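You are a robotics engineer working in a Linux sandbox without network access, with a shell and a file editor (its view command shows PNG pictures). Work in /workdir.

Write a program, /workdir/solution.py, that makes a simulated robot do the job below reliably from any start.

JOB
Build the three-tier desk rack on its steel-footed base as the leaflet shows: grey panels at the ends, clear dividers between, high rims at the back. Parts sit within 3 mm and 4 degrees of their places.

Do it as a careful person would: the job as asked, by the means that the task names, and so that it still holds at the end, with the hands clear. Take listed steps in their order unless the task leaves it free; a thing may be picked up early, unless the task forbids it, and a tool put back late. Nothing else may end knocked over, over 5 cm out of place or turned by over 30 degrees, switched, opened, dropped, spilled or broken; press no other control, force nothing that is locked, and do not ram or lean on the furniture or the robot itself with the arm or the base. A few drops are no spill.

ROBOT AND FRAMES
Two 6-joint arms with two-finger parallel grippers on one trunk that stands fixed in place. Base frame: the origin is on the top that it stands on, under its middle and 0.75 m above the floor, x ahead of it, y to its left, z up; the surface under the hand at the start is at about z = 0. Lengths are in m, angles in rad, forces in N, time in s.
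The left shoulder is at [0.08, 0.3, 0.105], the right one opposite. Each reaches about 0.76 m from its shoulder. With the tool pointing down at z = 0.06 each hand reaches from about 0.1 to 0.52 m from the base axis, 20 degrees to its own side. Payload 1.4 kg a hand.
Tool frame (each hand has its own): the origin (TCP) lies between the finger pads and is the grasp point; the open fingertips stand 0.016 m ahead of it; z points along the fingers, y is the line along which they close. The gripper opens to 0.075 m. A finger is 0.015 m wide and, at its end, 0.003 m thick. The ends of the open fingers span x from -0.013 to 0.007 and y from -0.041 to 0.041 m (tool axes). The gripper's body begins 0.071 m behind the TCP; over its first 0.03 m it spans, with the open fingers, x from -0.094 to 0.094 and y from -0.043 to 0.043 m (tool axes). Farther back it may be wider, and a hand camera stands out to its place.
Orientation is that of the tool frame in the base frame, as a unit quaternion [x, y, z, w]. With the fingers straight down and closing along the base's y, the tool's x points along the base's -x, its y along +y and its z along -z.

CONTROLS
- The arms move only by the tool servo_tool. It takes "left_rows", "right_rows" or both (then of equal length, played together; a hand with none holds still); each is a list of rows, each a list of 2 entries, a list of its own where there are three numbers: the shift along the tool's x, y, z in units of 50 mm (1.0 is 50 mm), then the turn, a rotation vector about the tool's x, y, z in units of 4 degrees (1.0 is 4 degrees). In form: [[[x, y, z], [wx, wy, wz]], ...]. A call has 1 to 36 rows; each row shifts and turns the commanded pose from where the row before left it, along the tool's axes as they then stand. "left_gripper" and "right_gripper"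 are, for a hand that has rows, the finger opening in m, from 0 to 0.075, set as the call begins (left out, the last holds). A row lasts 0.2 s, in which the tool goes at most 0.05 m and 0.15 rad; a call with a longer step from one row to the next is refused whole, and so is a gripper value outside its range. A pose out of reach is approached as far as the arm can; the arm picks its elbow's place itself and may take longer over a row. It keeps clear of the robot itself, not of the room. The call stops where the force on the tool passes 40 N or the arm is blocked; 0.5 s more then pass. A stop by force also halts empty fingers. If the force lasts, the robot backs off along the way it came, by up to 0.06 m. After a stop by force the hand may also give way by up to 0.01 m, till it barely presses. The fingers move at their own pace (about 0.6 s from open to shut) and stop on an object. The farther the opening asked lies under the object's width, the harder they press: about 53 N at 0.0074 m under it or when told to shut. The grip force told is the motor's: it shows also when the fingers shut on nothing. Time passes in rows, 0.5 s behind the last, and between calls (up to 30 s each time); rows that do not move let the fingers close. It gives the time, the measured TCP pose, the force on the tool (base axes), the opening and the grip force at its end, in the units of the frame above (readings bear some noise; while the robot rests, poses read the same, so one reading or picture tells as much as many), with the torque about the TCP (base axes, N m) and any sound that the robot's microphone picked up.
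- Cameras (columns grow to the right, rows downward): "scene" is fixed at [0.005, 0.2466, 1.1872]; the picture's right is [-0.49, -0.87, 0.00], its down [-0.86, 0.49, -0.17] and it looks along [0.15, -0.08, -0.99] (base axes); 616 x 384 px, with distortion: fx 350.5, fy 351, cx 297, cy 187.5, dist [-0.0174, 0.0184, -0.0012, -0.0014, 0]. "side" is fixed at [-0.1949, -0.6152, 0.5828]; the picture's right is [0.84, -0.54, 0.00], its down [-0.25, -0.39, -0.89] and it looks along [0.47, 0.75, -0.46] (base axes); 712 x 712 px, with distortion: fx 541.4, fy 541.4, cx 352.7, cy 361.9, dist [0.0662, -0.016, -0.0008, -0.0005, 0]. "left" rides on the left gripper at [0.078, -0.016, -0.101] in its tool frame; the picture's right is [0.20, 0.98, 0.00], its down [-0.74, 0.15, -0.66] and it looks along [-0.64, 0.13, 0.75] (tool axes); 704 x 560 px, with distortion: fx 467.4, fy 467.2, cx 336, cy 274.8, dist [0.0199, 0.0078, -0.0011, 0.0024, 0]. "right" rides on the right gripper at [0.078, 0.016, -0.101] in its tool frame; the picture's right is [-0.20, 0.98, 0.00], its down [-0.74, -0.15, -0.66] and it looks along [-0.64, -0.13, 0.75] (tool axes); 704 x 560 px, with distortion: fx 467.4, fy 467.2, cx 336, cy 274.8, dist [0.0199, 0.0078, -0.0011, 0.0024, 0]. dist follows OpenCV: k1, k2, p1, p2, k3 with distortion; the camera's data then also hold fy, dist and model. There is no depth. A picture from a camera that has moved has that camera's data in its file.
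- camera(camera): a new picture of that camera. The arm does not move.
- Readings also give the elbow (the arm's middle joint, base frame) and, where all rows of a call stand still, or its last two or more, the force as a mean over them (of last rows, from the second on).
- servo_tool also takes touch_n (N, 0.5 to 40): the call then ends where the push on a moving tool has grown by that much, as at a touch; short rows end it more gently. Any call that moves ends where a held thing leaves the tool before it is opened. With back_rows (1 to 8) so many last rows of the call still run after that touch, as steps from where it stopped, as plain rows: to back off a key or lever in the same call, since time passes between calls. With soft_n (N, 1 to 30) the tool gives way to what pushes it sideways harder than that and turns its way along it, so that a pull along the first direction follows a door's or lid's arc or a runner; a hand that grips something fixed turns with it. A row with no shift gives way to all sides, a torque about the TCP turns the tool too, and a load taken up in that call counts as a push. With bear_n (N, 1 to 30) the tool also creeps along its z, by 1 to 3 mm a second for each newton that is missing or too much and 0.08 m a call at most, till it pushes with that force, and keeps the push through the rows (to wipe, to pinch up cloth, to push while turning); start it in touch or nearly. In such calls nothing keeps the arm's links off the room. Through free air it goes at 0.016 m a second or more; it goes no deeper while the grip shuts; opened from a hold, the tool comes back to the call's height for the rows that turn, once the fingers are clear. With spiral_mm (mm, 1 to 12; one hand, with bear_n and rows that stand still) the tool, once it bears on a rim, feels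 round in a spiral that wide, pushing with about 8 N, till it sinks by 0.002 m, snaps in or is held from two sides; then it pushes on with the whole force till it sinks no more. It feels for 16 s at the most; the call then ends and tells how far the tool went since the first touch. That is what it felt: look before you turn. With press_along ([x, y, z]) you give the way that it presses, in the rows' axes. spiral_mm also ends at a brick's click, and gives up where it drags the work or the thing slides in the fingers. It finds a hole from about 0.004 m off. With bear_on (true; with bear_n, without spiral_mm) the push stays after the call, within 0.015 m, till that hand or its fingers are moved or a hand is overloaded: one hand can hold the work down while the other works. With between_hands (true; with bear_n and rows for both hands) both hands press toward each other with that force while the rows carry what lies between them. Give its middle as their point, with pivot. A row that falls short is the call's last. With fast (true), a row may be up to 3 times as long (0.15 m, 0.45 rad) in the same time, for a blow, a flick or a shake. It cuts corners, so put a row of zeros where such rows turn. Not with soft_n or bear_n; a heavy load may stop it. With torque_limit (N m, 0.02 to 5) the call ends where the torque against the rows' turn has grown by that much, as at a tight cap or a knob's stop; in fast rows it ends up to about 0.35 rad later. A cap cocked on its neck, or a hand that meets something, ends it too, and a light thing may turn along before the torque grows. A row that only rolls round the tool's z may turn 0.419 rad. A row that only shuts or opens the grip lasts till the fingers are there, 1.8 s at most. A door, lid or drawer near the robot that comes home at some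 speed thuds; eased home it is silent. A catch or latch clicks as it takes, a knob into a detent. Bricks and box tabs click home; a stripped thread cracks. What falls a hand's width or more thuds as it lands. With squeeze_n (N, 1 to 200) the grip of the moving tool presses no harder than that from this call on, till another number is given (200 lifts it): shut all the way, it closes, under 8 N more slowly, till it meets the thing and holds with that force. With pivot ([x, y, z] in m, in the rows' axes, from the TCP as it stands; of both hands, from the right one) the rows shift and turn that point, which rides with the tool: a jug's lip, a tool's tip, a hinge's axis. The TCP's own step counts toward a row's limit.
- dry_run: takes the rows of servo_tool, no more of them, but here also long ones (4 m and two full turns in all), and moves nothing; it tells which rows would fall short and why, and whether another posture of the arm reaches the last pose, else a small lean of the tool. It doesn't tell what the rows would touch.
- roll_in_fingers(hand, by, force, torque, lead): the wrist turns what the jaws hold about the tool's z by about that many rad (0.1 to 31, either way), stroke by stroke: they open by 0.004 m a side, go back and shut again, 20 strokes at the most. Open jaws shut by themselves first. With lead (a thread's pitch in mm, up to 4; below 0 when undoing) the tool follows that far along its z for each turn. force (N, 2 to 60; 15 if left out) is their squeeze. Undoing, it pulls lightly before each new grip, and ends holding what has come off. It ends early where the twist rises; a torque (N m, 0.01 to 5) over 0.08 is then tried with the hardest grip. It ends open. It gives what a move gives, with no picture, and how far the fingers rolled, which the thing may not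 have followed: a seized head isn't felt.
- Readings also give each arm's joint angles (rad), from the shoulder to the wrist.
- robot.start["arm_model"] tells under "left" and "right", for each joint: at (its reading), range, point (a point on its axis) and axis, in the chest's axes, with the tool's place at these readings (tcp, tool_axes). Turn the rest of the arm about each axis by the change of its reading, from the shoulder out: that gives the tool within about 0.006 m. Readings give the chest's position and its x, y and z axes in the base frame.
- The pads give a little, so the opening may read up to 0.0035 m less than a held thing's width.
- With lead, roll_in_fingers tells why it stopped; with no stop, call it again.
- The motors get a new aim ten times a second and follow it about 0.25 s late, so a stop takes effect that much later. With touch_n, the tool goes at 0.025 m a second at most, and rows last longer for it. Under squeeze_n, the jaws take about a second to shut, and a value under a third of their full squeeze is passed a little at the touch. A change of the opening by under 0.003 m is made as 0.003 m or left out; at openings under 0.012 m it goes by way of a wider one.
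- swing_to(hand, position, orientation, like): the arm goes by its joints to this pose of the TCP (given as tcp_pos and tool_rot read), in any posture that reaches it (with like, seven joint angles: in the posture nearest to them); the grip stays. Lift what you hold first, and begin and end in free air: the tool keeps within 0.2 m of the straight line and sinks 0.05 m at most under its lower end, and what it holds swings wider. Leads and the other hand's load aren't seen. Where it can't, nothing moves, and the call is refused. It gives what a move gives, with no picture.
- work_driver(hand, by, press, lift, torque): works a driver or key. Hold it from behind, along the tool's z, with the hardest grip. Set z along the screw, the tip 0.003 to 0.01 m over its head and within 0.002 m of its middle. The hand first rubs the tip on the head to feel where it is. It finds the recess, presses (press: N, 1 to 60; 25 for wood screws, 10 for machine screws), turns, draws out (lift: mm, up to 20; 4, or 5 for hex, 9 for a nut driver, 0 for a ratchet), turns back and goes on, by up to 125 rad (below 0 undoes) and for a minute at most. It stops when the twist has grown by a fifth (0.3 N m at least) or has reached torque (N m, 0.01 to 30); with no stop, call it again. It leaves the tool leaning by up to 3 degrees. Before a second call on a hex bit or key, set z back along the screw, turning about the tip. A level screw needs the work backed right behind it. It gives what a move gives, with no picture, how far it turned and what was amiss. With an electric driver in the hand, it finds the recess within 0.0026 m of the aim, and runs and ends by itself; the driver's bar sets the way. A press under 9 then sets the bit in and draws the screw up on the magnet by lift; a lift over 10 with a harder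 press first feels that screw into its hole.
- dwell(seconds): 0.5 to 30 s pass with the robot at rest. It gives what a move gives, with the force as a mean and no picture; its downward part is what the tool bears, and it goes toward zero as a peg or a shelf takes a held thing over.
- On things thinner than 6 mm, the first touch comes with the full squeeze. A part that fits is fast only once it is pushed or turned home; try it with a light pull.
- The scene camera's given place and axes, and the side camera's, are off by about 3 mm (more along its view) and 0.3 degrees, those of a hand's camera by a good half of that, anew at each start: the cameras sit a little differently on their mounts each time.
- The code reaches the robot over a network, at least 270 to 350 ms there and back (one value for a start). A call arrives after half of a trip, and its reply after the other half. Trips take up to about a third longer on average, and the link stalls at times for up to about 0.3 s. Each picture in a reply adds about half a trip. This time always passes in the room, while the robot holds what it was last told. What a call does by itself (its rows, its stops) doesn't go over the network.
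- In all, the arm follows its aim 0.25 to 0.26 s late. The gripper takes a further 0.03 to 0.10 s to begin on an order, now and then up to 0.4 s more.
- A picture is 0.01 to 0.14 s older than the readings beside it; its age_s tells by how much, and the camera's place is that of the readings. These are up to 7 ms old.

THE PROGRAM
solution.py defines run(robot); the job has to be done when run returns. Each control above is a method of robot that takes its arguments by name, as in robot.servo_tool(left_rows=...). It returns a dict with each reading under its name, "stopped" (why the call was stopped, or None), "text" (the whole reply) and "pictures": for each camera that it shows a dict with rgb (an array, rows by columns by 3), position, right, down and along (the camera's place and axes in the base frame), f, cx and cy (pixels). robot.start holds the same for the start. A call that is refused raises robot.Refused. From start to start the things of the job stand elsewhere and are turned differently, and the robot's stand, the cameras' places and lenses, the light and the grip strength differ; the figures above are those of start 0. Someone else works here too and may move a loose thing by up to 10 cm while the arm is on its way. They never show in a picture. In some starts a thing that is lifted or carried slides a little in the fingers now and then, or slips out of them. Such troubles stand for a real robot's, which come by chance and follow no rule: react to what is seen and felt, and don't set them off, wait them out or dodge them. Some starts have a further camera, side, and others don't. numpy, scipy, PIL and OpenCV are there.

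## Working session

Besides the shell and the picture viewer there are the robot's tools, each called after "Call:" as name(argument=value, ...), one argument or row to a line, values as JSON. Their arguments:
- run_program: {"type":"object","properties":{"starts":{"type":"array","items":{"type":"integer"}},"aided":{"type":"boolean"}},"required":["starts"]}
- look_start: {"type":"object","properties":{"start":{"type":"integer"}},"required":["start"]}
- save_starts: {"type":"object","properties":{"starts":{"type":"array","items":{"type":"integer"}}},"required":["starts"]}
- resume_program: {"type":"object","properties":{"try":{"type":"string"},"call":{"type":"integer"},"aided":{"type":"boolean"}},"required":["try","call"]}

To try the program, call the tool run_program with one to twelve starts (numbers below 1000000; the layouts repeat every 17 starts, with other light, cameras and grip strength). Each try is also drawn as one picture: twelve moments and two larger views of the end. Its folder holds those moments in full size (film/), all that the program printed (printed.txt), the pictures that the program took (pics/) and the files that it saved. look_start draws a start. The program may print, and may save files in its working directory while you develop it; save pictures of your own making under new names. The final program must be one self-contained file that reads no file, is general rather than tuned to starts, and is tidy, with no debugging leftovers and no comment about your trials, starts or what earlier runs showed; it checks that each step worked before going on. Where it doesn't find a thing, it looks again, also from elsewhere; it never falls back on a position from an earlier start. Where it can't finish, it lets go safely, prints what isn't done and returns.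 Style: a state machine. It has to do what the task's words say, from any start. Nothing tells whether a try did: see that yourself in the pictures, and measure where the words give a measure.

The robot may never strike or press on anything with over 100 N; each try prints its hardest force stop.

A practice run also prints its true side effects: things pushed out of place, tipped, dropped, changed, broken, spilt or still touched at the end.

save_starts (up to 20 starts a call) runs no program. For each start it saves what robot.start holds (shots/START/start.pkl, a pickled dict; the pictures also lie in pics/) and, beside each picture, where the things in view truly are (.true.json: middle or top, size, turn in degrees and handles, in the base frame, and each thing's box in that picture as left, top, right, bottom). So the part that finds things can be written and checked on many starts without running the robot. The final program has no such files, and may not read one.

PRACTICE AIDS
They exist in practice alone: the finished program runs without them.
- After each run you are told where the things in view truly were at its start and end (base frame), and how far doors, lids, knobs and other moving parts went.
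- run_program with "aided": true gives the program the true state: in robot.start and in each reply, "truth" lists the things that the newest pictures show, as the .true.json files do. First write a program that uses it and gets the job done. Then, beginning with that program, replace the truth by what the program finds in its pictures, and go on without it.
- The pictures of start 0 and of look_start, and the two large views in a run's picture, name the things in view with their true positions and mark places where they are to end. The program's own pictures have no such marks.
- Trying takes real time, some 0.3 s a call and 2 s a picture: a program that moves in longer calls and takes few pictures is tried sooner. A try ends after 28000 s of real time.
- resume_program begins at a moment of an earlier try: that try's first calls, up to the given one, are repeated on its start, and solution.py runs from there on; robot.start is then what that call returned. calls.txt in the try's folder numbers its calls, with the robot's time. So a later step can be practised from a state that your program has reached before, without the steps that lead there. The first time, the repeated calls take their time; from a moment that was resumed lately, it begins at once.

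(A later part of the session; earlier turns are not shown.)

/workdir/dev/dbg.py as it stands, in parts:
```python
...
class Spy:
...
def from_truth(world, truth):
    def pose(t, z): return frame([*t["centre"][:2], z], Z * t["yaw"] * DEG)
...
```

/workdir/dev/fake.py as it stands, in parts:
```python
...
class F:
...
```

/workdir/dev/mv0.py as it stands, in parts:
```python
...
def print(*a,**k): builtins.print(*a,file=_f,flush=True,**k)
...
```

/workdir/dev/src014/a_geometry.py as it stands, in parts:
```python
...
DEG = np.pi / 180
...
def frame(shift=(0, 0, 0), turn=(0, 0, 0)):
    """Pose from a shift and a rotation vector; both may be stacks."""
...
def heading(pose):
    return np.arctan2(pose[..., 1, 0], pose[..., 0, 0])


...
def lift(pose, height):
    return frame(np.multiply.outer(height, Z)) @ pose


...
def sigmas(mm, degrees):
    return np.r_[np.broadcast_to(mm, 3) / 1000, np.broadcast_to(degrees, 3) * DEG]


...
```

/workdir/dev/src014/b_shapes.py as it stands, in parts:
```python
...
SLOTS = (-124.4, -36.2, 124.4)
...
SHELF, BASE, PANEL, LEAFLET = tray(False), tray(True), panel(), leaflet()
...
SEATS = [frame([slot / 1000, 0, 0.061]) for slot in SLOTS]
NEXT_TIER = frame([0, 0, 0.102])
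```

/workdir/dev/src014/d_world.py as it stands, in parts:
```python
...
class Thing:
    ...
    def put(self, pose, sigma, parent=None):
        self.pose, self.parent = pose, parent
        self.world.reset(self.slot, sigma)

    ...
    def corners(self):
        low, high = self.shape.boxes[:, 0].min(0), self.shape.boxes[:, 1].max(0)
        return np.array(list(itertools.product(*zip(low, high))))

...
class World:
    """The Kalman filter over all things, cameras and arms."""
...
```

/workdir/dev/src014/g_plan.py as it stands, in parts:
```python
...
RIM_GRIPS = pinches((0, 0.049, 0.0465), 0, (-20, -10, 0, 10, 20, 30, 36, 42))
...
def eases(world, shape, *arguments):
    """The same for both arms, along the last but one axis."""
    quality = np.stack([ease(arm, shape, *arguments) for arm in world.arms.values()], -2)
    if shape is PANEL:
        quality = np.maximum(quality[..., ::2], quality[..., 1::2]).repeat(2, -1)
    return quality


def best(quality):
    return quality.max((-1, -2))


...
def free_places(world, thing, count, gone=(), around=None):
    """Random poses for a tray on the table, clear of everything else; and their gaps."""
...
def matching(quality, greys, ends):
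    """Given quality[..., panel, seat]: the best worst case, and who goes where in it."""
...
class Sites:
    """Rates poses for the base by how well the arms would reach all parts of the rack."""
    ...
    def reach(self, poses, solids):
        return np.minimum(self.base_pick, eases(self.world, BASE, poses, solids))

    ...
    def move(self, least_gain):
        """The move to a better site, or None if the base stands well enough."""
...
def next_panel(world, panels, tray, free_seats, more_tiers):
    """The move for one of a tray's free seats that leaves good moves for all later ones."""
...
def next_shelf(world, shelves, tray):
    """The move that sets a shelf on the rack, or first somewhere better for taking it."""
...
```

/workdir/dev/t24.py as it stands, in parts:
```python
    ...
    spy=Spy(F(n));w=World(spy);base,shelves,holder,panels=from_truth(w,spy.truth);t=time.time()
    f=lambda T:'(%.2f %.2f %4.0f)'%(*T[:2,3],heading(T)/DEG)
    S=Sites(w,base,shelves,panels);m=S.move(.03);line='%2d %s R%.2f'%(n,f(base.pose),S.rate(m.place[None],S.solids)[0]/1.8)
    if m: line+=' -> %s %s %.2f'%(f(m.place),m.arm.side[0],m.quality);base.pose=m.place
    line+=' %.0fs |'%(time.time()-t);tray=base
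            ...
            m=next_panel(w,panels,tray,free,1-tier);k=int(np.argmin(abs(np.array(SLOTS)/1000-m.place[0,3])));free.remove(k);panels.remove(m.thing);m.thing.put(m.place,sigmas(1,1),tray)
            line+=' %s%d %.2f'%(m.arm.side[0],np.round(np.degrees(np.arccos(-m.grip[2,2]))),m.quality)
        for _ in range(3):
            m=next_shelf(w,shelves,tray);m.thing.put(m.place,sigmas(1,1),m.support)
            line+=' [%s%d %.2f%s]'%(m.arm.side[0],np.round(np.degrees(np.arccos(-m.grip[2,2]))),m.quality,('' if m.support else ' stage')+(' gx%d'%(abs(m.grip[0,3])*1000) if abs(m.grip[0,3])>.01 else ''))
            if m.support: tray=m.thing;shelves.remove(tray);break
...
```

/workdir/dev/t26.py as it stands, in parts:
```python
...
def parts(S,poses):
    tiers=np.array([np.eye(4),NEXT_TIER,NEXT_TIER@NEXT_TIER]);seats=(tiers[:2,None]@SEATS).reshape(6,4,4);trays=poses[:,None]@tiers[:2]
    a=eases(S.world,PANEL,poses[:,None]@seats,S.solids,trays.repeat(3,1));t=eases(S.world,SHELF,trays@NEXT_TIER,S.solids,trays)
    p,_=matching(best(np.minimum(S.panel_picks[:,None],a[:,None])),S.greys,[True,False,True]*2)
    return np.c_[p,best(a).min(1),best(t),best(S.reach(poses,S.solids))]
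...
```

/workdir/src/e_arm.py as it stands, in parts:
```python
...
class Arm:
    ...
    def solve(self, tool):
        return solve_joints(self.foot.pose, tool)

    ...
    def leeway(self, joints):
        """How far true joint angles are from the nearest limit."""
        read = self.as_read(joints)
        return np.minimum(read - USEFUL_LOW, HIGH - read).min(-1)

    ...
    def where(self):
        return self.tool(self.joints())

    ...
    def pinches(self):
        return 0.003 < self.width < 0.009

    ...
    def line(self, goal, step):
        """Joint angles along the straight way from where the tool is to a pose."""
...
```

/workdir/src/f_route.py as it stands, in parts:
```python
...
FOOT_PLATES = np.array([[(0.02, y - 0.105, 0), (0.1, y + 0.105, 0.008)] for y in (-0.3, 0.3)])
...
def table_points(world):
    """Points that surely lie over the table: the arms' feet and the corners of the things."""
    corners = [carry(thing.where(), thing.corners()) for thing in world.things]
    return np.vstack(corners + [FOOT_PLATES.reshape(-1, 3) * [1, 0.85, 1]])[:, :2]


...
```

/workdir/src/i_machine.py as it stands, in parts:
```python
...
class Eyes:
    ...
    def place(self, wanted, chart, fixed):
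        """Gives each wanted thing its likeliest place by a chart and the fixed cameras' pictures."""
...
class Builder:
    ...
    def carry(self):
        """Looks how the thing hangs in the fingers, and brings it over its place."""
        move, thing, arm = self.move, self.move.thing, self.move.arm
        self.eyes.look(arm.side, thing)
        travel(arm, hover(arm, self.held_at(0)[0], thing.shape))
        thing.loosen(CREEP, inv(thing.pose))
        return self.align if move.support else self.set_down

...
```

```bash
cd /workdir/dev; cat fake.py; cat dbg.py dbg2.py; ls ../runs ../shots | head -80 | tr '\n' ' '
```

```text
# kinematic stand-in for the robot: catches Python errors and planning failures without the simulator
import pickle,sys,os,json,glob
os.chdir('/workdir/dev')
exec(open('/workdir/solution.py').read())
class F:
    Refused=type('Refused',(Exception,),{})
    def __init__(s,n):
        s.start=pickle.load(open(f'/workdir/shots/{n}/start.pkl','rb'));th={}
        for f in glob.glob(f'/workdir/shots/{n}/pics/*.true.json'):
            for t in json.load(open(f))['things']: th[(t['name'],tuple(t['centre']))]=t
        s.start['truth']=list(th.values());s.r=dict(s.start,text='time_s');s.rows=0
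        s.T={h:frame(s.start[h+'_tcp_pos'],Rotation.from_quat(s.start[h+'_tool_rot']).as_rotvec()) for h in SIDES}
        s.m={h:inv(s.T[h])@camera_pose(s.start['pictures'][h]) for h in SIDES};s.q={h:solve_joints(ROOTS[h],s.T[h]) for h in SIDES}
    def step(s,h):
        c=solve_joints(ROOTS[h],s.T[h]);assert np.minimum(c-LOW,HIGH-c).min()>0,c
        P=PLAY+.18*abs(weight_torques(ROOTS[h],c,LINK_MASSES))/STIFFNESS;s.q[h]=np.clip(s.q[h],c-P,c+P);q=s.q[h]*READ_SIGN[h];s.r[h+'_joint angles']=[q[0],q[1],0,q[2],q[3],q[4]+np.pi/2,q[5]]
    def servo_tool(s,**k):
        for h in SIDES:
            for a,b in k.get(h+'_rows',[]):
                assert norm(a)<=1 and norm(b)*4*DEG<=.15
                s.T[h]=s.T[h]@frame(np.array(a)*.05,np.array(b)*4*DEG);s.step(h);s.rows+=1;s.r['time_s']+=.2
            if h+'_gripper' in k: s.r[h+'_width']=max(k[h+'_gripper'],.0057)
        s.r['time_s']+=1;return dict(s.r)
    def swing_to(s,hand,position,orientation): s.T[hand]=frame(position,Rotation.from_quat(orientation).as_rotvec());s.step(hand);return dict(s.r)
    def dry_run(s,**k): return dict(text='time_s',stopped=None)
    def camera(s,camera):
        d=dict(s.start['pictures'][camera]);d['rgb']=d['rgb']*0
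        if camera in SIDES: T=tool_pose(ROOTS[camera],s.q[camera])@s.m[camera];d.update(position=T[:3,3],right=T[:3,0],down=T[:3,1],along=T[:3,2])
        return dict(pictures={camera:d},text='time_s',stopped=None)
if __name__=='__main__':
    draw=lambda *a:None
    class Fit:
        def __init__(s,picture,parts,guess,covariance,screens,rng):
            o=Outline(picture,parts,guess,screens);J=o.jacobian();s.pose=s.guess=guess;s.prior=inv(covariance);s.expected=o.weight.sum();s.least_support=20;s.support=.8*s.expected;s.score=.8*(s.expected>8);s.information=J.T*o.weight@J/8
        def found(s): return s.support>20
        def missing(s): return False
        def evidence(s): return s.support
    def chart(self,wanted,*a):
        w=World(self.world.robot);base,shelves,holder,panels=from_truth(w,w.robot.start['truth']);self.world.lost=[];b=B[0]
        for t,u in zip(b.trays+[b.holder,b.leaflet],[base]+shelves+[holder,w.parts[3]]): t.put(u.pose,CHARTED)
    Eyes.place=chart;Chart.add=lambda *a:0;Eyes.face=lambda *a:1
    def values_on(picture,image,thing,points):
        i=thing.world.parts.index(thing);return [float(i in (0,6,9))]*40
    run(F(sys.argv[1]))


# ======================== development only
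import pickle, time, os, sys, builtins
np.set_printoptions(precision=4, suppress=True, linewidth=200)
_log = open("log.txt", "w") if os.path.basename(os.getcwd()) not in ("dev", "workdir") else None
_t0 = time.time()
def log(*a): builtins.print(*a, file=_log, flush=True)
def mmdeg(v): return "[%s | %s]" % (" ".join("%5.1f" % x for x in v[:3] * 1000), " ".join("%5.2f" % x for x in v[3:] / DEG))
class Spy:
    def __init__(s, robot): s.robot, s.start, s.Refused, s.n, s.rec, s.truth, s.time = robot, robot.start, robot.Refused, 0, [], robot.start.get("truth"), 0
    def __getattr__(s, name):
        def call(**k):
            s.n += 1
            r = getattr(s.robot, name)(**k); s.last = r
            if r.get("truth"): s.truth = r["truth"]
            s.time = r.get("time_s", s.time)
            s.rec.append((name, k, {a: b if a != "pictures" else {n: dict(d, rgb=int(d["rgb"].sum())) for n, d in b.items()} for a, b in r.items()}))
            extra = [l for l in r["text"].split("\n") if name != "camera" and not l.startswith(("time_s", "left_", "right_", "chest", "head pan", "left joints", "right joints"))]
            if extra: log("   #%d %s |" % (s.n, name), *extra)
            return r
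        return call
    def dump(s):
        if _log: pickle.dump((s.start, s.rec), open("rec.pkl", "wb"))
def draw(world, picture, tag):
    eye = world.cameras[picture.name].where()
    im = (np.clip(picture.rgb[:, :, ::-1] / 200., 0, 1) ** .6 * 255).astype(np.uint8)
    im[picture.robot_depth < 9] = im[picture.robot_depth < 9] * [1, .8, .8]
    for thing in world.things:
        o = Outline(picture, *world.staging(eye, [thing]))
        if len(o.points):
            for u, k in zip(o.pixels, o.search(1)[2]): cv2.circle(im, tuple(int(x) for x in u * 16), 9, (0, 255, 0) if k > .4 else (0, 0, 255), -1, cv2.LINE_AA, 4)
    if picture.name in SIDES: im = np.ascontiguousarray(im[::-1, ::-1])
    cv2.putText(im, "%d %s" % (world.robot.n, tag), (5, 18), 0, .6, (0, 255, 255), 2)
    os.makedirs("ov", exist_ok=True); cv2.imwrite("ov/%03d_%s.jpg" % (world.robot.n, picture.name), im, [1, 88])
_fit = World.fit
def fit_logged(self, picture, things, *a, **k):
    t = time.time(); f = _fit(self, picture, things, *a, **k)
    if f.expected >= 8: log("   #%d fit %-5s %-10s x%d score %.2f sup %4.0f/%4.0f d %s need %.0f%s %.1fs" % (self.robot.n, picture.name, things[0].name, len(things), f.score, f.support, f.expected, mmdeg(twist(inv(f.guess) @ f.pose)), f.least_support, " wide" * bool(a), time.time() - t))
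    return f
World.fit = fit_logged
_follow = Arm.follow
def follow_logged(self, path, *a, **k):
    _follow(self, path, *a, **k)
    T = self.tool(path[-1]); W = self.where(); e = twist(inv(T) @ W); e = np.r_[T[:3, :3] @ e[:3], T[:3, :3] @ e[3:]]
    r = self.world.robot.last
    log("   #%d t%.0f %s n%d at %s miss %s dq %s F %s w %.4f" % (self.world.robot.n, self.world.robot.time, self.side[0], len(path), W[:3, 3].round(4), mmdeg(e), ((self.joints() - path[-1]) * 1000).round().astype(int), r[self.side + "_contact_force"], self.width))
Arm.follow = follow_logged
_loosen = Thing.loosen
def loosen_logged(self, sigma, *a):
    if sys._getframe(1).f_code.co_name == "see": log("   ~~ wide fit taken for", self.name)
    _loosen(self, sigma, *a)
Thing.loosen = loosen_logged
def from_truth(world, truth):
    def pose(t, z): return frame([*t["centre"][:2], z], Z * t["yaw"] * DEG)
    by = lambda n: [t for t in truth if n in t["name"]]
    s = sigmas([1, 1, .3], [.1, .1, .6])
    base = world.add("base", BASE, pose(by("base")[0], FOOT / 1000), sigmas([1, 1, 1], [.1, .1, .6]))
    shelves = [world.add("shelf%d" % i, SHELF, pose(t, 0), s) for i, t in enumerate(by("shelf"))]
    world.add("leaflet", LEAFLET, pose(by("leaflet")[0], 0), sigmas([3, 3, 2], [.5, .5, .6]))
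    c = np.mean([t["centre"] for t in by("grey")], 0)
    holder = world.add("holder", HOLDER, frame([c[0], c[1], 0], -Z * np.pi / 2), s)
    panels = [world.add("panel%d" % i, PANEL, p, sigmas([.7, .7, .3], [.4, .8, .4]), holder) for i, p in enumerate(HOLDER_PLACES)]
    for i, p in enumerate(panels): p.grey = i not in (1, 4)
    return base, shelves, holder, panels
_route = route
def route(arm, start, goal, gaps, low=False):
    t = time.time(); r = _route(arm, start, goal, gaps, low)
    if r is None or len(r) > 2: log("   route %s corners %s gaps %s goal %s %.1fs" % (arm.side, None if r is None else len(r), (gaps(np.array([start, goal])) * 1000).round(), goal.round(2), time.time() - t))
    return r
_viewpoint = viewpoint
def viewpoint(arm, things, *a, **k):
    t = time.time(); j, c = _viewpoint(arm, things, *a, **k)
    log("   viewpoint", arm.side, [x.name for x in things][:2], "cost %.2f" % (c * 1000), None if j is None else j.round(2), "%.1fs" % (time.time() - t)); return j, c
# hooks on the state machine
B = [None]
_study = Eyes.study
def study_logged(eyes, picture, wanted=(), loose=None, ignored=None):
    r = _study(eyes, picture, wanted, loose, ignored); self = B[0]
    draw(self.world, picture, self.now + " " + " ".join(t.name for t in wanted if t)); m = self.move
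    if m and m.thing in wanted:
        if isinstance(m.thing.parent, Arm) or self.now == "check":
            log("   -> off", mmdeg(twist(inv(m.target()) @ m.thing.where())), "doubt", (self.world.doubt(m.thing, m.support) * 1000).round(1) if m.support else "", "in hand", mmdeg(twist(m.thing.pose @ m.grip)) if self.now != "check" else "", "true", true_off(self))
        else: log("   -> rel", mmdeg(twist(inv(m.thing.where() @ m.grip) @ m.arm.where())), "doubt", (self.world.doubt(m.thing, m.arm) * 1000).round(1), "true", true_off(self))
    return r
Eyes.study = study_logged
def true_of(self, thing):
    key = {PANEL: ("panel", "divider"), SHELF: ("shelf",), BASE: ("base",)}[thing.shape]; c = carry(thing.where(), [thing.corners().mean(0)])[0]
    ts = [t for t in self.world.robot.truth or [] if any(k in t["name"] for k in key)]
    t = min(ts, key=lambda t: norm(t["centre"] - c), default=None)
    return t if t and norm(t["centre"] - c) < .04 else None
def true_off(self):
    m = self.move; a = true_of(self, m.thing)
    if not a: return None
    if not m.support or not (isinstance(m.thing.parent, Arm) or self.now == "check"): return a["centre"], a["yaw"], a["tilt"], "est", carry(m.thing.where(), [m.thing.corners().mean(0)])[0].round(3).tolist()
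    b = true_of(self, m.support)
    if not b: return None
    S = frame(b["centre"], Z * b["yaw"] * DEG) @ frame(-m.support.corners().mean(0)) @ m.place
    return ((carry(inv(S), [a["centre"]])[0] - m.thing.corners().mean(0)) * 1000).round(1).tolist(), "yaw", round(float(wrap(a["yaw"] * DEG - heading(S)) / DEG), 1), "tilt", a["tilt"]
def logged_state(name):
    f = getattr(Builder, name)
    def g(self):
        B[0] = self; self.now = name; log("== %s  #%d t%.0f real %.0f" % (name, self.world.robot.n, self.world.robot.time, time.time() - _t0))
        try: r = f(self)
        except Trouble as e: log("!! TROUBLE", e); raise
        if name == "choose" and self.move and r == self.approach:
            m = self.move; T = m.target()
            log("#### move %s by %s lean %.0f grip %s q %.2f to %s %.0f on %s" % (m.thing.name, m.arm.side, lean_of(m.grip) / DEG, m.grip[:3, 3].round(3), m.quality, T[:3, 3].round(3), heading(T) / DEG, m.support and m.support.name))
        return r
    g.__name__ = name; setattr(Builder, name, g)
for _n in "begin survey identify choose approach grasp carry set_down align seat release check finish recover give_up".split():
    if hasattr(Builder, _n): logged_state(_n)
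_cand = Chart.candidates
def cand_logged(self, shape, others):
    r = _cand(self, shape, others); sc = self.scores[SHELF if shape is BASE else shape][0]
    log("   chart", {SHELF: "tray", BASE: "base", HOLDER: "holder", LEAFLET: "leaflet"}.get(shape), len(self.views[0.03]), "views", ["%.2f (%.2f %.2f %.0f)" % (sc[tuple(np.round((p[:2, 3] - GRID[0, 0]) / CELL).astype(int))], *p[:2, 3], heading(p) / DEG) for p in r[:4]])
    return r
Chart.candidates = cand_logged
_face = Eyes.face
def face_logged(self, thing, pictures):
    r = _face(self, thing, pictures); log("   face margin %.2f heading %.0f" % (r, heading(thing.pose) / DEG)); return r
Eyes.face = face_logged
_identify = Builder.identify
def identify(self):
    r = _identify(self)
    log("   shades", [(t.name[:5], round(float(np.mean(v or 0)), 2), len(v)) for t, v in self.shades.items()])
    for t in self.trays + [self.holder, self.leaflet]: log("   found", t.name, t.where()[:3, 3].round(4), round(heading(t.where()) / DEG, 1))
    return None if SURVEY_ONLY else r
Builder.identify = identify
SURVEY_ONLY = False
def run(robot):
    import resource
    spy = Spy(robot)
    try: Builder(spy).work()
    finally: spy.dump(); log("real", time.time() - _t0, "rss", resource.getrusage(0).ru_maxrss // 1024)
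MOST_ATTEMPTS = 8
../runs: 002_start3 003_start3 004_start9 005_start14 006_start5 007_start9 008_start6 008_start8 009_start35 009_start36 009_start37 009_start39 009_start41 009_start43 009_start44 009_start45 009_start47 009_start48 009_start50 010_start14 010_start3 010_start5 010_start9 011_start0 011_start14 011_start3 012_start2 012_start43 012_start51 012_start52 012_start54 012_start55 012_start56 012_start59 012_start61 012_start63 012_start65 012_start7 013_start0 013_start14 013_start3 014_start2 014_start52 014_start54 014_start55 014_start56 014_start59 014_start61 014_start65 014_start7 014_start84 015_start100 015_start54 015_start55 015_start61 015_start65 015_start85 015_start96 015_start97 015_start98  ../shots: 0 1 10 11 12 13 14 15 16 2 3 4 5 6 7 8 9 
```

```bash
cd /workdir/dev; export OMP_NUM_THREADS=1 OPENBLAS_NUM_THREADS=1; (python t24.py 0 > o0.txt 2>&1 &  python t24.py 1 > o1.txt 2>&1; wait); sort -n o0.txt o1.txt
```

```text
 0 (0.24 0.21  101) R0.21 -> (0.28 0.20  167) l 0.30 21s | r30 0.19 r40 0.20 r40 0.22 [l30 0.28] r60 0.26 r50 0.27 r50 0.27 [l10 0.23 stage] [l42 0.21] 23s
 1 (0.21 0.11  -79) R0.23 -> (0.23 0.05  143) r 0.19 24s | r10 0.22 r10 0.22 r20 0.28 [l30 0.28] r50 0.24 r30 0.27 r30 0.27 [l42 0.22] 25s
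 2 (0.23 0.36  -84) R0.20 -> (0.33 0.26  155) l 0.30 17s | l20 0.19 r50 0.21 r50 0.27 [l30 0.28] r60 0.20 r60 0.21 r60 0.27 [l42 0.26] 18s
 3 (0.29 0.24  136) R0.27 -> (0.30 0.19  145) l 0.30 20s | r60 0.26 r30 0.26 r40 0.28 [l30 0.28] r60 0.26 r60 0.26 r50 0.27 [l42 0.28] 21s
 4 (0.24 0.13  -70) R0.24 -> (0.21 0.04  -31) l 0.30 23s | r10 0.22 r10 0.22 r20 0.25 [l30 0.28] r50 0.24 r30 0.26 r30 0.26 [l42 0.26] 23s
 5 (0.25 0.03   82) R0.25 -> (0.24 0.05  129) l 0.30 26s | r30 0.27 r20 0.28 r20 0.28 [l20 0.17] r30 0.24 r50 0.27 r30 0.28 [l42 0.28] 26s
 6 (0.27 0.21  -92) R0.07 -> (0.21 0.10   -7) l 0.30 14s | l30 0.27 r20 0.28 r20 0.28 [l0 0.30 stage] [l30 0.28] r60 0.26 r40 0.28 r40 0.28 [l20 0.17 stage gx147] [l42 0.03] 17s
 7 (0.26 0.35   73) R0.19 -> (0.32 0.26  156) l 0.20 20s | l20 0.17 r50 0.17 r50 0.27 [l30 0.28] r60 0.21 r60 0.27 r60 0.27 [l42 0.28] 20s
 8 (0.23 0.20   82) R0.14 -> (0.31 0.11    6) l 0.21 22s | r10 0.12 l50 0.13 r20 0.25 [l30 0.28] l60 0.17 r30 0.18 r40 0.28 [l10 0.29 stage] [l42 0.12] 24s
 9 (0.27 -0.12  -91) R0.25 -> (0.22 -0.06  -49) r 0.30 24s | r20 0.28 r10 0.29 r10 0.29 [l30 0.28] r40 0.28 r40 0.28 r40 0.28 [l10 0.26 stage] [l42 0.28] 26s
10 (0.22 -0.09 -177) R0.22 -> (0.21 -0.12  -43) r 0.30 21s | r10 0.29 r10 0.29 r10 0.29 [l0 0.30 stage] [l30 0.28] r40 0.28 r40 0.28 r40 0.28 [r42 0.28 stage] [l42 0.26] 25s
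11 (0.28 0.21 -147) R0.27 -> (0.30 0.20  141) l 0.30 19s | r60 0.26 r30 0.27 r50 0.27 [l30 0.28] r60 0.26 r60 0.26 r50 0.27 [l42 0.28] 20s
12 (0.24 0.04   57) R0.26 -> (0.24 0.04  129) l 0.30 25s | r30 0.27 r20 0.28 r20 0.28 [l20 0.29] r30 0.24 r50 0.27 r30 0.28 [l42 0.28] 25s
13 (0.20 0.16   83) R0.16 -> (0.24 0.06  143) l 0.30 14s | r10 0.18 r10 0.18 r20 0.28 [l20 0.17] r60 0.26 r30 0.26 r40 0.28 [l0 0.18 stage gx147] [l42 0.27] 16s
14 (0.33 -0.14  -92) R0.15 -> (0.42 -0.13  162) r 0.29 19s | r40 0.22 r30 0.27 r20 0.29 [r30 0.28] r60 0.19 r60 0.26 r40 0.28 [l0 0.29 stage] [r42 0.14] 20s
15 (0.29 0.20 -104) R0.12 -> (0.16 -0.00   66) l 0.30 18s | r0 0.12 l20 0.07 r0 0.16 [l40 0.16 stage gx147] [l36 0.20] l60 -0.24 l20 -0.14 l10 -0.13 [l0 0.30 stage] [l42 0.14] 21s
16 (0.35 0.32  -93) R0.05 -> (0.35 0.38   58) l 0.30 13s | l30 0.27 l20 0.28 l20 0.27 [l0 0.18 stage gx147] [l30 0.28] l60 0.10 l40 0.21 l60 0.27 [l40 0.16 stage gx147] [l42 0.13] 15s
```

```bash
cd /workdir/dev; cat > t45.py <<'EOF'
from fake import *
n=int(sys.argv[1])
spy=Spy(F(n));w=World(spy);base,shelves,holder,panels=from_truth(w,spy.truth)
for t in spy.truth: print(t['name'],t['centre'],t['yaw'],t.get('size'))
im=np.full((700,1300,3),255,np.uint8)
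P=lambda p:(int(750-p[1]*800),int(620-p[0]*800))
def box(T,c,col):
    q=carry(T,c[[0,2,6,4]]);cv2.polylines(im,[np.array([P(p) for p in q])],True,col,2)
for t in w.things: box(t.where(),t.corners(),(0,0,0))
for lo,hi in FOOT_PLATES: cv2.rectangle(im,P(lo),P(hi),(128,128,128),2)
pts=table_points(w);h=ConvexHull(pts);cv2.polylines(im,[np.array([P(p) for p in pts[h.vertices]])],True,(0,200,0),1)
poses,gaps=free_places(w,base,3000)
for T in poses: cv2.line(im,P(carry(T,[(-.01,0,0)])[0]),P(carry(T,[(.01,0,0)])[0]),(255,0,0),1)
for x in np.arange(0,.7,.1):
    for y in np.arange(-.6,.9,.1): cv2.circle(im,P((x,y)),2,(0,0,255),-1)
cv2.imwrite('/workdir/view/map.png',im)
EOF
OMP_NUM_THREADS=1 python t45.py 15
```

```text
rack base [0.288, 0.197, 0.029] -104.0 [0.31, 0.114, 0.058]
grey end panel [0.293, -0.015, 0.055] -90.0 [0.006, 0.091, 0.098]
clear rack divider [0.293, -0.059, 0.055] -90.0 [0.006, 0.091, 0.098]
grey end panel [0.293, -0.103, 0.055] -90.0 [0.006, 0.091, 0.098]
black rack shelf [0.176, 0.587, 0.025] 110.0 [0.3, 0.104, 0.05]
grey end panel [0.293, -0.147, 0.055] -90.0 [0.006, 0.091, 0.098]
clear rack divider [0.293, -0.191, 0.055] -90.0 [0.006, 0.091, 0.098]
grey end panel [0.293, -0.235, 0.055] -90.0 [0.006, 0.091, 0.098]
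black rack shelf [0.483, 0.583, 0.025] 129.0 [0.3, 0.104, 0.05]
leaflet [0.52, 0.033, 0.133] -90.0 [0.42, 0.193, 0.265]
```

View /workdir/view/map.png

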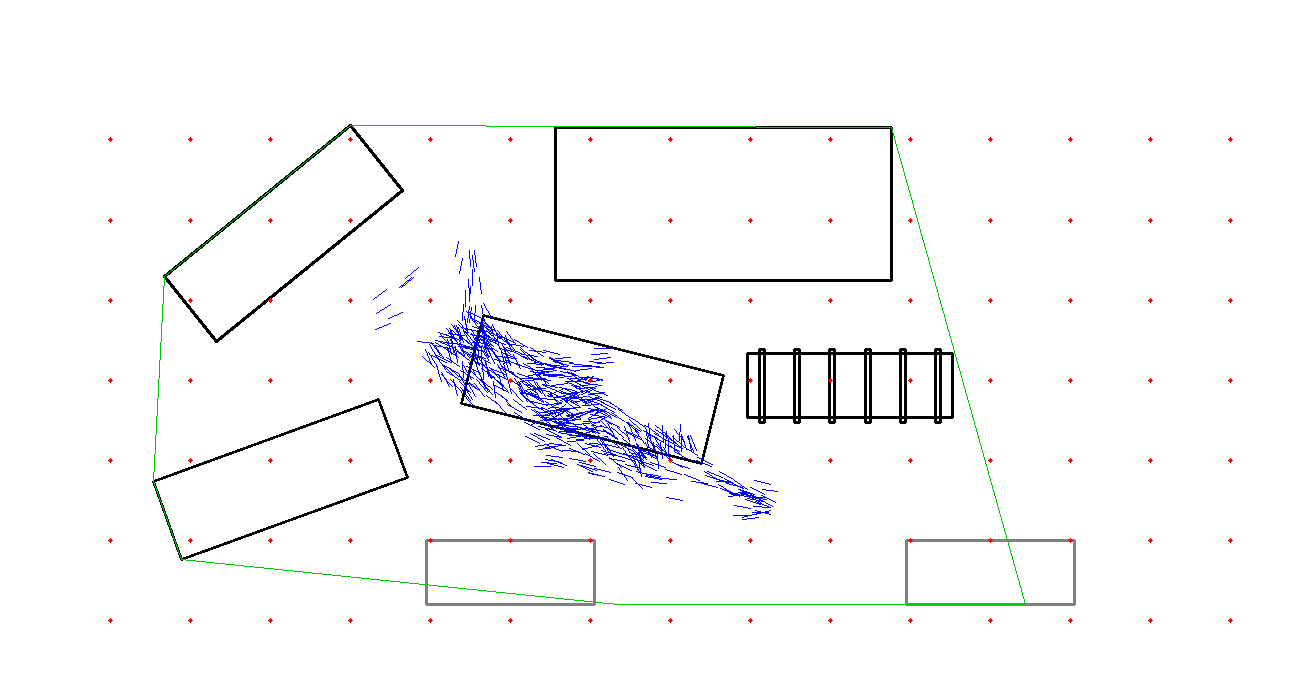

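```bash
cd /workdir/dev; cat > t46.py <<'EOF'
from fake import *
n=int(sys.argv[1])
spy=Spy(F(n));w=World(spy);base,shelves,holder,panels=from_truth(w,spy.truth)
f=lambda T:'(%.3f %.3f %4.0f)'%(*T[:2,3],heading(T)/DEG)
S=Sites(w,base,shelves,panels)
print('picks by arm');print(S.panel_picks.max(-1).T.round(2))
print('left picks per lean');print(S.panel_picks[:,0,::2].round(2))
print('right picks per lean');print(S.panel_picks[:,1,::2].round(2))
poses,gaps=free_places(w,base,5000);print(len(poses))
tiers = np.array([np.eye(4), NEXT_TIER, NEXT_TIER @ NEXT_TIER]);seats = (tiers[:2, None] @ SEATS).reshape(6, 4, 4)
for solids in (None,S.solids):
    trays = poses[:, None] @ tiers[:2]
    out=[]
    for i in range(0,len(poses),50):
        p=poses[i:i+50];t=trays[i:i+50]
        at=eases(w,PANEL,p[:,None]@seats,solids,t.repeat(3,1));q=best(np.minimum(S.panel_picks[:,None],at[:,None]))
        pm,_=matching(q,S.greys,[True,False,True]*2);att=eases(w,SHELF,t@NEXT_TIER,solids,t)
        out.append(np.c_[pm,at.max(-1)[:,3:].reshape(len(p),-1),att.max(-1).reshape(len(p),-1),best(S.reach(p,solids))])
    out=np.vstack(out);o=np.argsort(-out[:,0])
    print('panels | tier2 seats l r x3 | shelf1 l r, shelf2 l r | base')
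    for i in o[:60:6]: print(f(poses[i]),out[i].round(2))
    poses=poses[o[:300]]
EOF
OMP_NUM_THREADS=1 python t46.py 15
```

```text
picks by arm
[[ 0.28  0.27  0.26  0.26  0.12 -1.  ]
 [ 0.28  0.29  0.29  0.29  0.29  0.29]]
left picks per lean
[[ 0.08  0.02  0.02  0.18  0.28  0.27  0.22  0.24  0.26]
 [ 0.13  0.07  0.    0.07  0.23  0.27  0.22  0.24  0.26]
 [ 0.16  0.1  -0.09 -1.01  0.07  0.23  0.22  0.24  0.26]
 [ 0.08 -0.17 -1.   -1.01 -1.01 -0.11  0.18  0.24  0.26]
 [-1.01 -1.01 -1.   -1.01 -1.01 -1.02 -1.02 -1.03  0.12]
 [-1.01 -1.01 -1.   -1.01 -1.01 -1.02 -1.02 -1.03 -1.03]]
right picks per lean
[[ 0.05 -0.02  0.08  0.23  0.28  0.27  0.22  0.24  0.26]
 [-0.02 -0.03  0.14  0.29  0.28  0.27  0.22  0.24  0.26]
 [-0.11  0.01  0.18  0.29  0.28  0.27  0.22  0.24  0.26]
 [-0.13  0.04  0.2   0.29  0.28  0.27  0.22  0.24  0.26]
 [-0.12  0.05  0.21  0.29  0.28  0.27  0.22  0.19  0.07]
 [-0.11  0.05  0.21  0.29  0.28  0.27  0.21  0.02 -0.17]]
922
panels | tier2 seats l r x3 | shelf1 l r, shelf2 l r | base
(0.218 0.102   29) [ 0.26  0.28  0.28  0.28  0.27  0.28 -1.   -0.04  0.28 -0.47 -1.    0.3 ]
(0.237 0.085   27) [ 0.26  0.28  0.28  0.28  0.27  0.28 -1.   -0.01  0.28 -0.44 -1.    0.3 ]
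(0.215 0.071   17) [ 0.26  0.28  0.28  0.28  0.28  0.28  0.27  0.03  0.28 -0.4  -1.    0.3 ]
(0.211 0.091   17) [ 0.26  0.28  0.28  0.28  0.28  0.27  0.27  0.02  0.25 -0.4  -1.    0.3 ]
(0.219 0.092   33) [ 0.26  0.28  0.27  0.28  0.27  0.28 -1.   -0.05  0.28 -0.49 -1.    0.3 ]
(0.228 0.089 -157) [ 0.26  0.28 -0.12  0.28  0.27  0.28  0.28  0.01  0.28 -0.49  0.12  0.3 ]
(0.180 0.136 -152) [ 0.26  0.27 -1.    0.19  0.27  0.21  0.28 -0.03  0.28 -0.48 -0.01  0.3 ]
(0.221 0.100   37) [ 0.25  0.28  0.27  0.28  0.24  0.28 -1.   -0.05  0.28 -0.49 -1.    0.3 ]
(0.210 0.138   41) [ 0.23  0.25  0.27  0.19  0.22  0.27 -1.   -0.09  0.28 -0.5  -1.    0.3 ]
(0.204 0.149 -158) [ 0.21  0.21 -1.    0.2   0.27  0.13  0.28  0.02  0.28 -0.41 -1.    0.3 ]
panels | tier2 seats l r x3 | shelf1 l r, shelf2 l r | base
(0.218 0.102   29) [ 0.26  0.28  0.28  0.28  0.27  0.28 -1.   -0.04  0.28 -0.47 -1.    0.3 ]
(0.237 0.085   27) [ 0.26  0.28  0.28  0.28  0.27  0.28 -1.   -0.01  0.28 -0.44 -1.    0.3 ]
(0.215 0.071   17) [ 0.26  0.28  0.28  0.28  0.28  0.28  0.27  0.03  0.28 -0.4  -1.    0.3 ]
(0.209 0.119   20) [ 0.26  0.21  0.28  0.21  0.28  0.27  0.21  0.01  0.18 -0.41 -1.    0.3 ]
(0.219 0.092   33) [ 0.26  0.28  0.27  0.28  0.27  0.28 -1.   -0.05  0.28 -0.49 -1.    0.3 ]
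(0.214 0.088 -150) [ 0.26  0.28 -1.    0.28  0.27  0.28  0.28 -0.04  0.28 -0.57  0.19  0.3 ]
(0.239 0.112  180) [ 0.26  0.1   0.27  0.16  0.28  0.13  0.28  0.28  0.17 -0.09 -1.    0.3 ]
(0.221 0.100   37) [ 0.25  0.28  0.27  0.28  0.24  0.28 -1.   -0.05  0.28 -0.49 -1.    0.3 ]
(0.210 0.138   41) [ 0.23  0.25  0.27  0.19  0.22  0.27 -1.   -0.09  0.28 -0.5  -1.    0.3 ]
(0.206 0.143   49) [ 0.21  0.27  0.07  0.21 -0.12  0.24 -1.   -0.09  0.28 -0.5  -1.    0.3 ]
```

```bash
cd /workdir/dev; cat > t47.py <<'EOF'
from fake import *
tiles=[]
for n in range(17):
    spy=Spy(F(n));w=World(spy);base,shelves,holder,panels=from_truth(w,spy.truth)
    im=np.full((190,400,3),255,np.uint8)
    P=lambda p:(int(220-p[1]*240),int(175-p[0]*240))
    for t in w.things:
        if t.shape is PANEL: continue
        q=carry(t.where(),t.corners()[[0,2,6,4]]);cv2.polylines(im,[np.array([P(p) for p in q])],True,(0,0,255) if t is base else (0,0,0),1,cv2.LINE_AA)
        if t.shape in (BASE,SHELF): cv2.line(im,P(q[1]),P(q[2]),(255,0,0),2,cv2.LINE_AA)
    for lo,hi in FOOT_PLATES: cv2.rectangle(im,P(lo),P(hi),(128,128,128),1)
    cv2.putText(im,str(n),(5,20),0,.6,(0,0,0),2);cv2.rectangle(im,(0,0),(399,189),(200,200,200),1);tiles.append(im)
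    f=lambda t:'(%.2f %.2f %4.0f)'%(*t.pose[:2,3],heading(t.pose)/DEG)
    print(n,f(base),f(holder),f(w.parts[3]),*map(f,shelves))
tiles+=[tiles[0]*0+255]*3
cv2.imwrite('/workdir/view/map.png',np.vstack([np.hstack(tiles[i:i+4]) for i in range(0,20,4)]))
EOF
OMP_NUM_THREADS=1 python t47.py; cd ../runs; grep -H '^####.*0\.148' 01[2-5]*/log.txt | cut -c1-160
```

```text
0 (0.24 0.21  101) (0.24 -0.12  -90) (0.49 -0.13  -80) (0.15 0.57  -71) (0.45 0.53   40)
1 (0.21 0.11  -79) (0.24 -0.22  -90) (0.53 -0.07 -101) (0.16 0.53  -83) (0.47 0.40  -91)
2 (0.23 0.36  -84) (0.29 0.02  -90) (0.63 0.13  -90) (0.18 0.71  -76) (0.54 0.55 -142)
3 (0.29 0.24  136) (0.29 -0.07  -90) (0.58 -0.05  -94) (0.15 0.57  -45) (0.43 0.63 -104)
4 (0.24 0.13  -70) (0.24 -0.22  -90) (0.52 -0.10  -94) (0.16 0.56  132) (0.47 0.39   88)
5 (0.25 0.03   82) (0.29 -0.28  -90) (0.54 -0.21  -85) (0.18 0.39  -91) (0.48 0.36   87)
6 (0.27 0.21  -92) (0.24 -0.12  -90) (0.48 -0.01  -97) (0.13 0.58  -99) (0.46 0.60  -66)
7 (0.26 0.35   73) (0.29 0.02  -90) (0.57 0.05 -102) (0.13 0.70 -103) (0.43 0.72 -167)
8 (0.23 0.20   82) (0.24 -0.17  -90) (0.52 -0.18  -79) (0.16 0.57   79) (0.42 0.50  163)
9 (0.27 -0.12  -91) (0.29 -0.47  -90) (0.52 -0.36  -70) (0.23 0.25   94) (0.52 0.22   49)
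10 (0.22 -0.09 -177) (0.29 -0.47  -90) (0.51 -0.50 -100) (0.23 0.17   96) (0.52 0.08   90)
11 (0.28 0.21 -147) (0.29 -0.07  -90) (0.58 -0.06  -94) (0.15 0.53  -29) (0.43 0.55 -102)
12 (0.24 0.04   57) (0.29 -0.28  -90) (0.62 -0.14  -87) (0.21 0.43  -95) (0.53 0.44  126)
13 (0.20 0.16   83) (0.24 -0.22  -90) (0.52 -0.20  -93) (0.10 0.49  157) (0.38 0.25  -83)
14 (0.33 -0.14  -92) (0.29 -0.47  -90) (0.56 -0.49  -97) (0.19 0.10  -88) (0.40 0.22  -83)
15 (0.29 0.20 -104) (0.29 -0.12  -90) (0.52 0.03  -90) (0.18 0.59  110) (0.48 0.58  129)
16 (0.35 0.32  -93) (0.29 0.02  -90) (0.56 0.12  -82) (0.14 0.61 -101) (0.38 0.70  -37)
014_start84/log.txt:#### move shelf by left lean 40 grip [-0.148  0.     0.046] q 0.14 to [ 0.221  0.56  -0.   ] -106 on None
```

View /workdir/view/map.png

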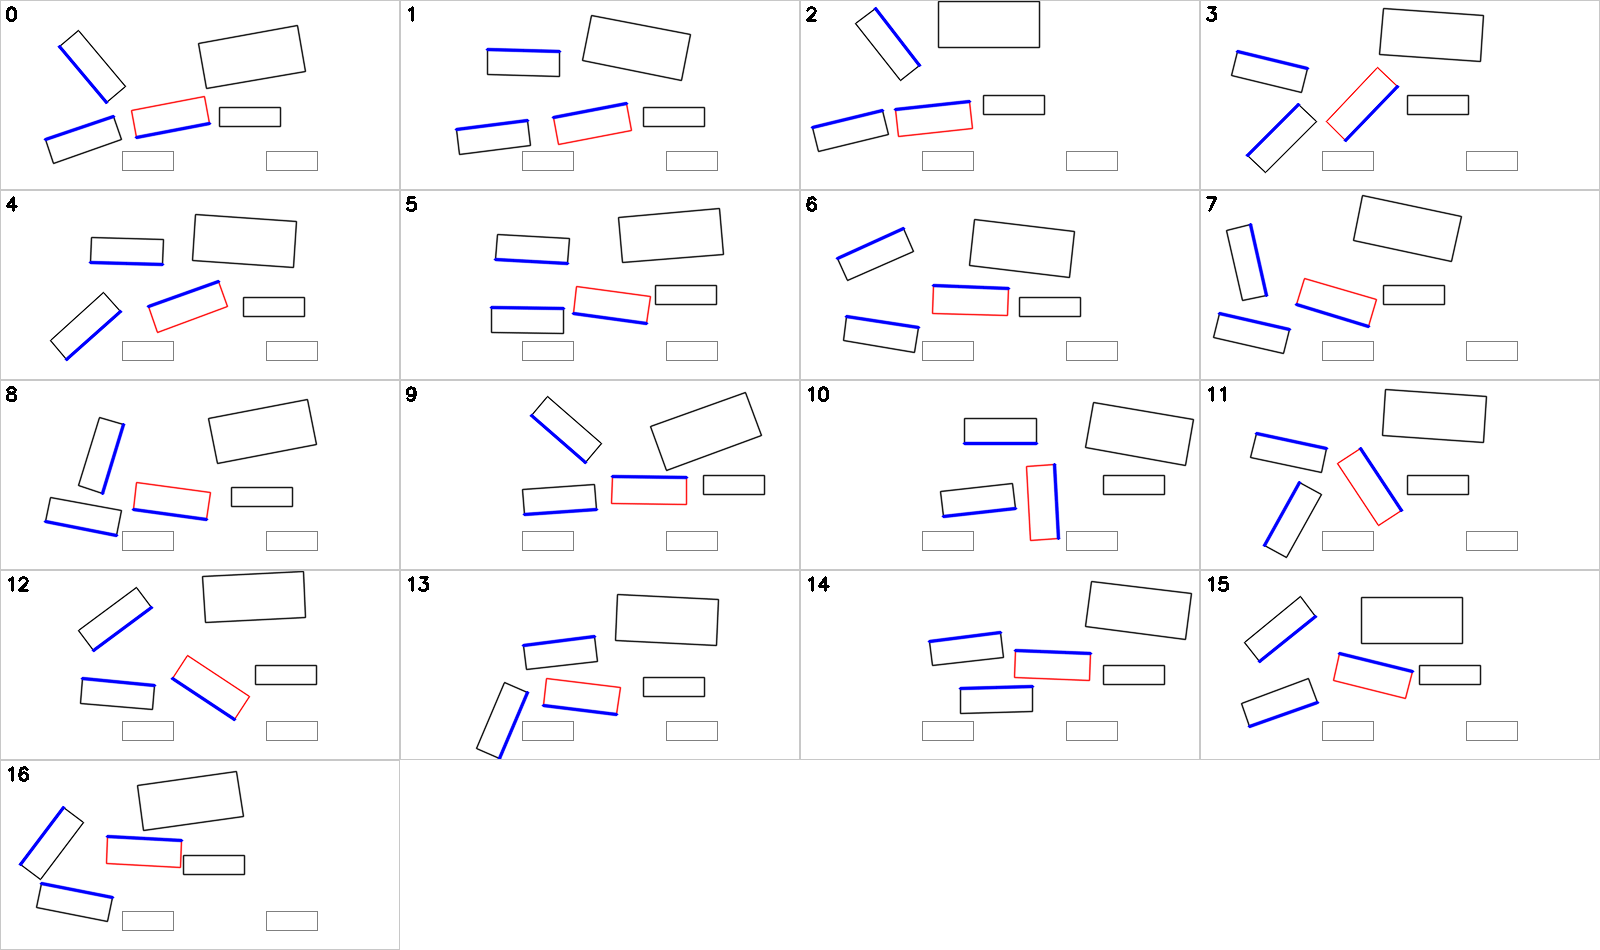

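```bash
cd /workdir/dev; cat > lays.py <<'EOF'
from fake import *
def rect(x,y,yaw,a,b): return np.float32(carry(frame([x,y,0],yaw*DEG*Z),[(-a,-b,0),(a,-b,0),(a,b,0),(-a,b,0)])[:,:2])
def random_truth(k):
    g=np.random.default_rng(k);U=g.uniform
    hx=g.choice([.24,.293]);hy=g.choice([.025,-.025,-.075,-.125,-.125,-.175,-.225,-.275,-.375,-.475])
    yaw=lambda p:(g.choice([-90,90])+g.normal(0,10)) if g.random()<p else U(-180,180)
    while True:
        lf=(U(hx+.22,min(hx+.34,.63)),hy+U(-.03,.16),-90+U(-13,15));b=(U(.2,.35),hy+U(.3,.39),yaw(.7))
        s1=(U(.1,.23),hy+U(.58,.78),yaw(.6));s2=(U(.38,.54),hy+U(.53,.72),yaw(.4))
        R=[rect(hx,hy,-90,.128,.046),rect(*lf,.21,.096),rect(*b,.158,.06),rect(*s1,.155,.057),rect(*s2,.155,.057),rect(.06,.3,0,.04,.105),rect(.06,-.3,0,.04,.105)]
        if all(cv2.intersectConvexConvex(R[i],R[j])[0]<=0 for i in range(7) for j in range(i)) and max(np.hypot(s[0]-.06,s[1]-.3) for s in (s1,s2))<.57: break
    t=lambda n,p:dict(name=n,centre=[p[0],p[1],0],yaw=p[2])
    return [t('base',b),t('shelf',s1),t('shelf',s2),t('leaflet',lf),t('grey',(hx,hy,0))]
def world_of(n):
    spy=Spy(F(n if n<17 else 0));w=World(spy);return (w,*from_truth(w,spy.truth if n<17 else random_truth(n)))
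def plan(n):
    w,base,shelves,holder,panels=world_of(n);t=time.time();worst=1
    f=lambda T:'(%.2f %.2f %4.0f)'%(*T[:2,3],heading(T)/DEG)
    S=Sites(w,base,shelves,panels);m=S.move(.03);line='h%.2f %.2f'%tuple(holder.pose[:2,3])
    if m: line+=' -> %s %s %.2f'%(f(m.place),m.arm.side[0],m.quality);base.pose=m.place;worst=m.quality
    line+=' %.0fs |'%(time.time()-t);tray=base
    for tier in (0,1):
        free=[0,1,2]
        while free:
            m=next_panel(w,panels,tray,free,1-tier);k=int(np.argmin(abs(np.array(SLOTS)/1000-m.place[0,3])));free.remove(k);panels.remove(m.thing);m.thing.put(m.place,sigmas(1,1),tray)
            line+=' %s%d %.2f'%(m.arm.side[0],np.round(np.degrees(np.arccos(-m.grip[2,2]))),m.quality);worst=min(worst,m.quality)
        for _ in range(4):
            m=next_shelf(w,shelves,tray);m.thing.put(m.place,sigmas(1,1),m.support);worst=min(worst,m.quality)
            line+=' [%s%d %.2f%s]'%(m.arm.side[0],np.round(np.degrees(np.arccos(-m.grip[2,2]))),m.quality,('' if m.support else ' stage'+'H'*int(m.place[2,3]>.01))+(' gx%d'%(abs(m.grip[0,3])*1000) if abs(m.grip[0,3])>.01 else ''))
            if m.support: tray=m.thing;shelves.remove(tray);break
        else: worst=-9;break
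    print('%3d %5.2f'%(n,worst),line,'%.0fs'%(time.time()-t),flush=True)
if __name__=='__main__':
    if os.environ.get('PRE'): exec(open(os.environ['PRE']).read())
    for n in sys.argv[1:]:
        try: plan(int(n))
        except Exception as e: print('%3s -9.99'%n,repr(e),flush=True)
EOF
cat > lays.sh <<'EOF'
#!/bin/bash
cd /workdir/dev; export OMP_NUM_THREADS=1 OPENBLAS_NUM_THREADS=1
out=$1; shift; printf '%s\n' "$@" | xargs -P2 -n3 python lays.py > $out 2>&1
EOF
chmod +x lays.sh; time ./lays.sh /tmp/L0 $(seq 100 147); sort -k2 -n /tmp/L0 | head -20 | cut -c1-220; awk '{print $2}' /tmp/L0 | sort -n | tr '\n' ' '
```

```text
Still running in the background as job /tmp/bash_jobs.1000/e8bec75cc86e (pid 8300).
```

```bash
cd /workdir/dev; cat > t48.py <<'EOF'
from lays import *
w,base,shelves,holder,panels=world_of(0);arm=w.arms['left']
rs=np.arange(.2,.7,.04);ds=np.arange(-90,91,15)
def table(shape,z,grips,hov,title):
    print(title);print('  r\\d ',' '.join('%5d'%d for d in ds))
    for r in rs:
        P=np.array([frame([.06+r,.3,z],d*DEG*Z) for d in ds]);T=P[:,None]@grips
        q=np.minimum(arm.leeway(arm.solve(T)),arm.leeway(arm.solve(lift(T,hov)))).max(1)
        print(' %.2f '%r,' '.join('%5.2f'%x if x>-.3 else '    .' for x in q))
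table(SHELF,.212,RIM_GRIPS,.032,'top shelf, now')
table(SHELF,.212,RIM_GRIPS,.018,'top shelf, hover 18')
table(SHELF,.212,pinches((0, 0.049, 0.0465), 0, (-20, -10, 0, 10, 20, 30, 36, 42,48,54,60)),.032,'top shelf, lean 60')
EOF
OMP_NUM_THREADS=1 python t48.py
```

```text
top shelf, now
  r\d    -90   -75   -60   -45   -30   -15     0    15    30    45    60    75    90
 0.20      .     .     . -0.15  0.01  0.12  0.19  0.20  0.12 -0.08     .     .     .
 0.24      .     . -0.28 -0.07  0.10  0.22  0.27  0.27  0.19  0.02 -0.24     .     .
 0.28      .     . -0.28 -0.03  0.16  0.28  0.34  0.33  0.25  0.09 -0.16     .     .
 0.32      .     .     . -0.03  0.18  0.31  0.37  0.37  0.30  0.14 -0.11     .     .
 0.36      .     .     . -0.09  0.17  0.32  0.39  0.39  0.32  0.15 -0.10     .     .
 0.40      .     .     .     .  0.10  0.29  0.38  0.38  0.31  0.14 -0.14     .     .
 0.44      .     .     .     .     .  0.13  0.32  0.34  0.26  0.08     .     .     .
 0.48      .     .     .     .     .     .     .  0.06  0.03     .     .     .     .
 0.52      .     .     .     .     .     .     .     .     .     .     .     .     .
 0.56      .     .     .     .     .     .     .     .     .     .     .     .     .
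 0.60      .     .     .     .     .     .     .     .     .     .     .     .     .
 0.64      .     .     .     .     .     .     .     .     .     .     .     .     .
 0.68      .     .     .     .     .     .     .     .     .     .     .     .     .
top shelf, hover 18
  r\d    -90   -75   -60   -45   -30   -15     0    15    30    45    60    75    90
 0.20      .     . -0.27 -0.09  0.06  0.18  0.24  0.24  0.16 -0.03 -0.27     .     .
 0.24      .     . -0.21 -0.01  0.16  0.27  0.33  0.32  0.24  0.07 -0.18     .     .
 0.28      .     . -0.19  0.04  0.22  0.33  0.39  0.38  0.31  0.15 -0.10     .     .
 0.32      .     . -0.23  0.05  0.25  0.37  0.43  0.43  0.35  0.20 -0.05     .     .
 0.36      .     .     .  0.02  0.25  0.39  0.45  0.45  0.38  0.22 -0.03     .     .
 0.40      .     .     .     .  0.20  0.37  0.45  0.45  0.38  0.21 -0.05     .     .
 0.44      .     .     .     .     .  0.30  0.40  0.42  0.34  0.17 -0.14     .     .
 0.48      .     .     .     .     .     .  0.13  0.26  0.24  0.03     .     .     .
 0.52      .     .     .     .     .     .     .     .     .     .     .     .     .
 0.56      .     .     .     .     .     .     .     .     .     .     .     .     .
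 0.60      .     .     .     .     .     .     .     .     .     .     .     .     .
 0.64      .     .     .     .     .     .     .     .     .     .     .     .     .
 0.68      .     .     .     .     .     .     .     .     .     .     .     .     .
top shelf, lean 60
  r\d    -90   -75   -60   -45   -30   -15     0    15    30    45    60    75    90
 0.20      .     .     . -0.12  0.17  0.27  0.23  0.20  0.17 -0.06     .     .     .
 0.24      .     . -0.27  0.08  0.38  0.37  0.34  0.29  0.29  0.17 -0.24     .     .
 0.28      .     . -0.18  0.23  0.51  0.49  0.47  0.42  0.37  0.34 -0.13     .     .
 0.32      .     . -0.12  0.32  0.61  0.61  0.52  0.51  0.48  0.46  0.01     .     .
 0.36      .     . -0.12  0.38  0.66  0.67  0.65  0.61  0.61  0.54  0.10     .     .
 0.40      .     .     .  0.38  0.69  0.81  0.74  0.73  0.69  0.59  0.16     .     .
 0.44      .     .     .  0.26  0.67  0.85  0.86  0.82  0.83  0.61  0.17     .     .
 0.48      .     .     .     .  0.42  0.69  0.83  0.87  0.82  0.60  0.12     .     .
 0.52      .     .     .     . -0.05  0.43  0.61  0.67  0.63  0.43     .     .     .
 0.56      .     .     .     .     . -0.06  0.31  0.40  0.34 -0.03     .     .     .
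 0.60      .     .     .     .     .     .     .     .     .     .     .     .     .
 0.64      .     .     .     .     .     .     .     .     .     .     .     .     .
 0.68      .     .     .     .     .     .     .     .     .     .     .     .     .
```

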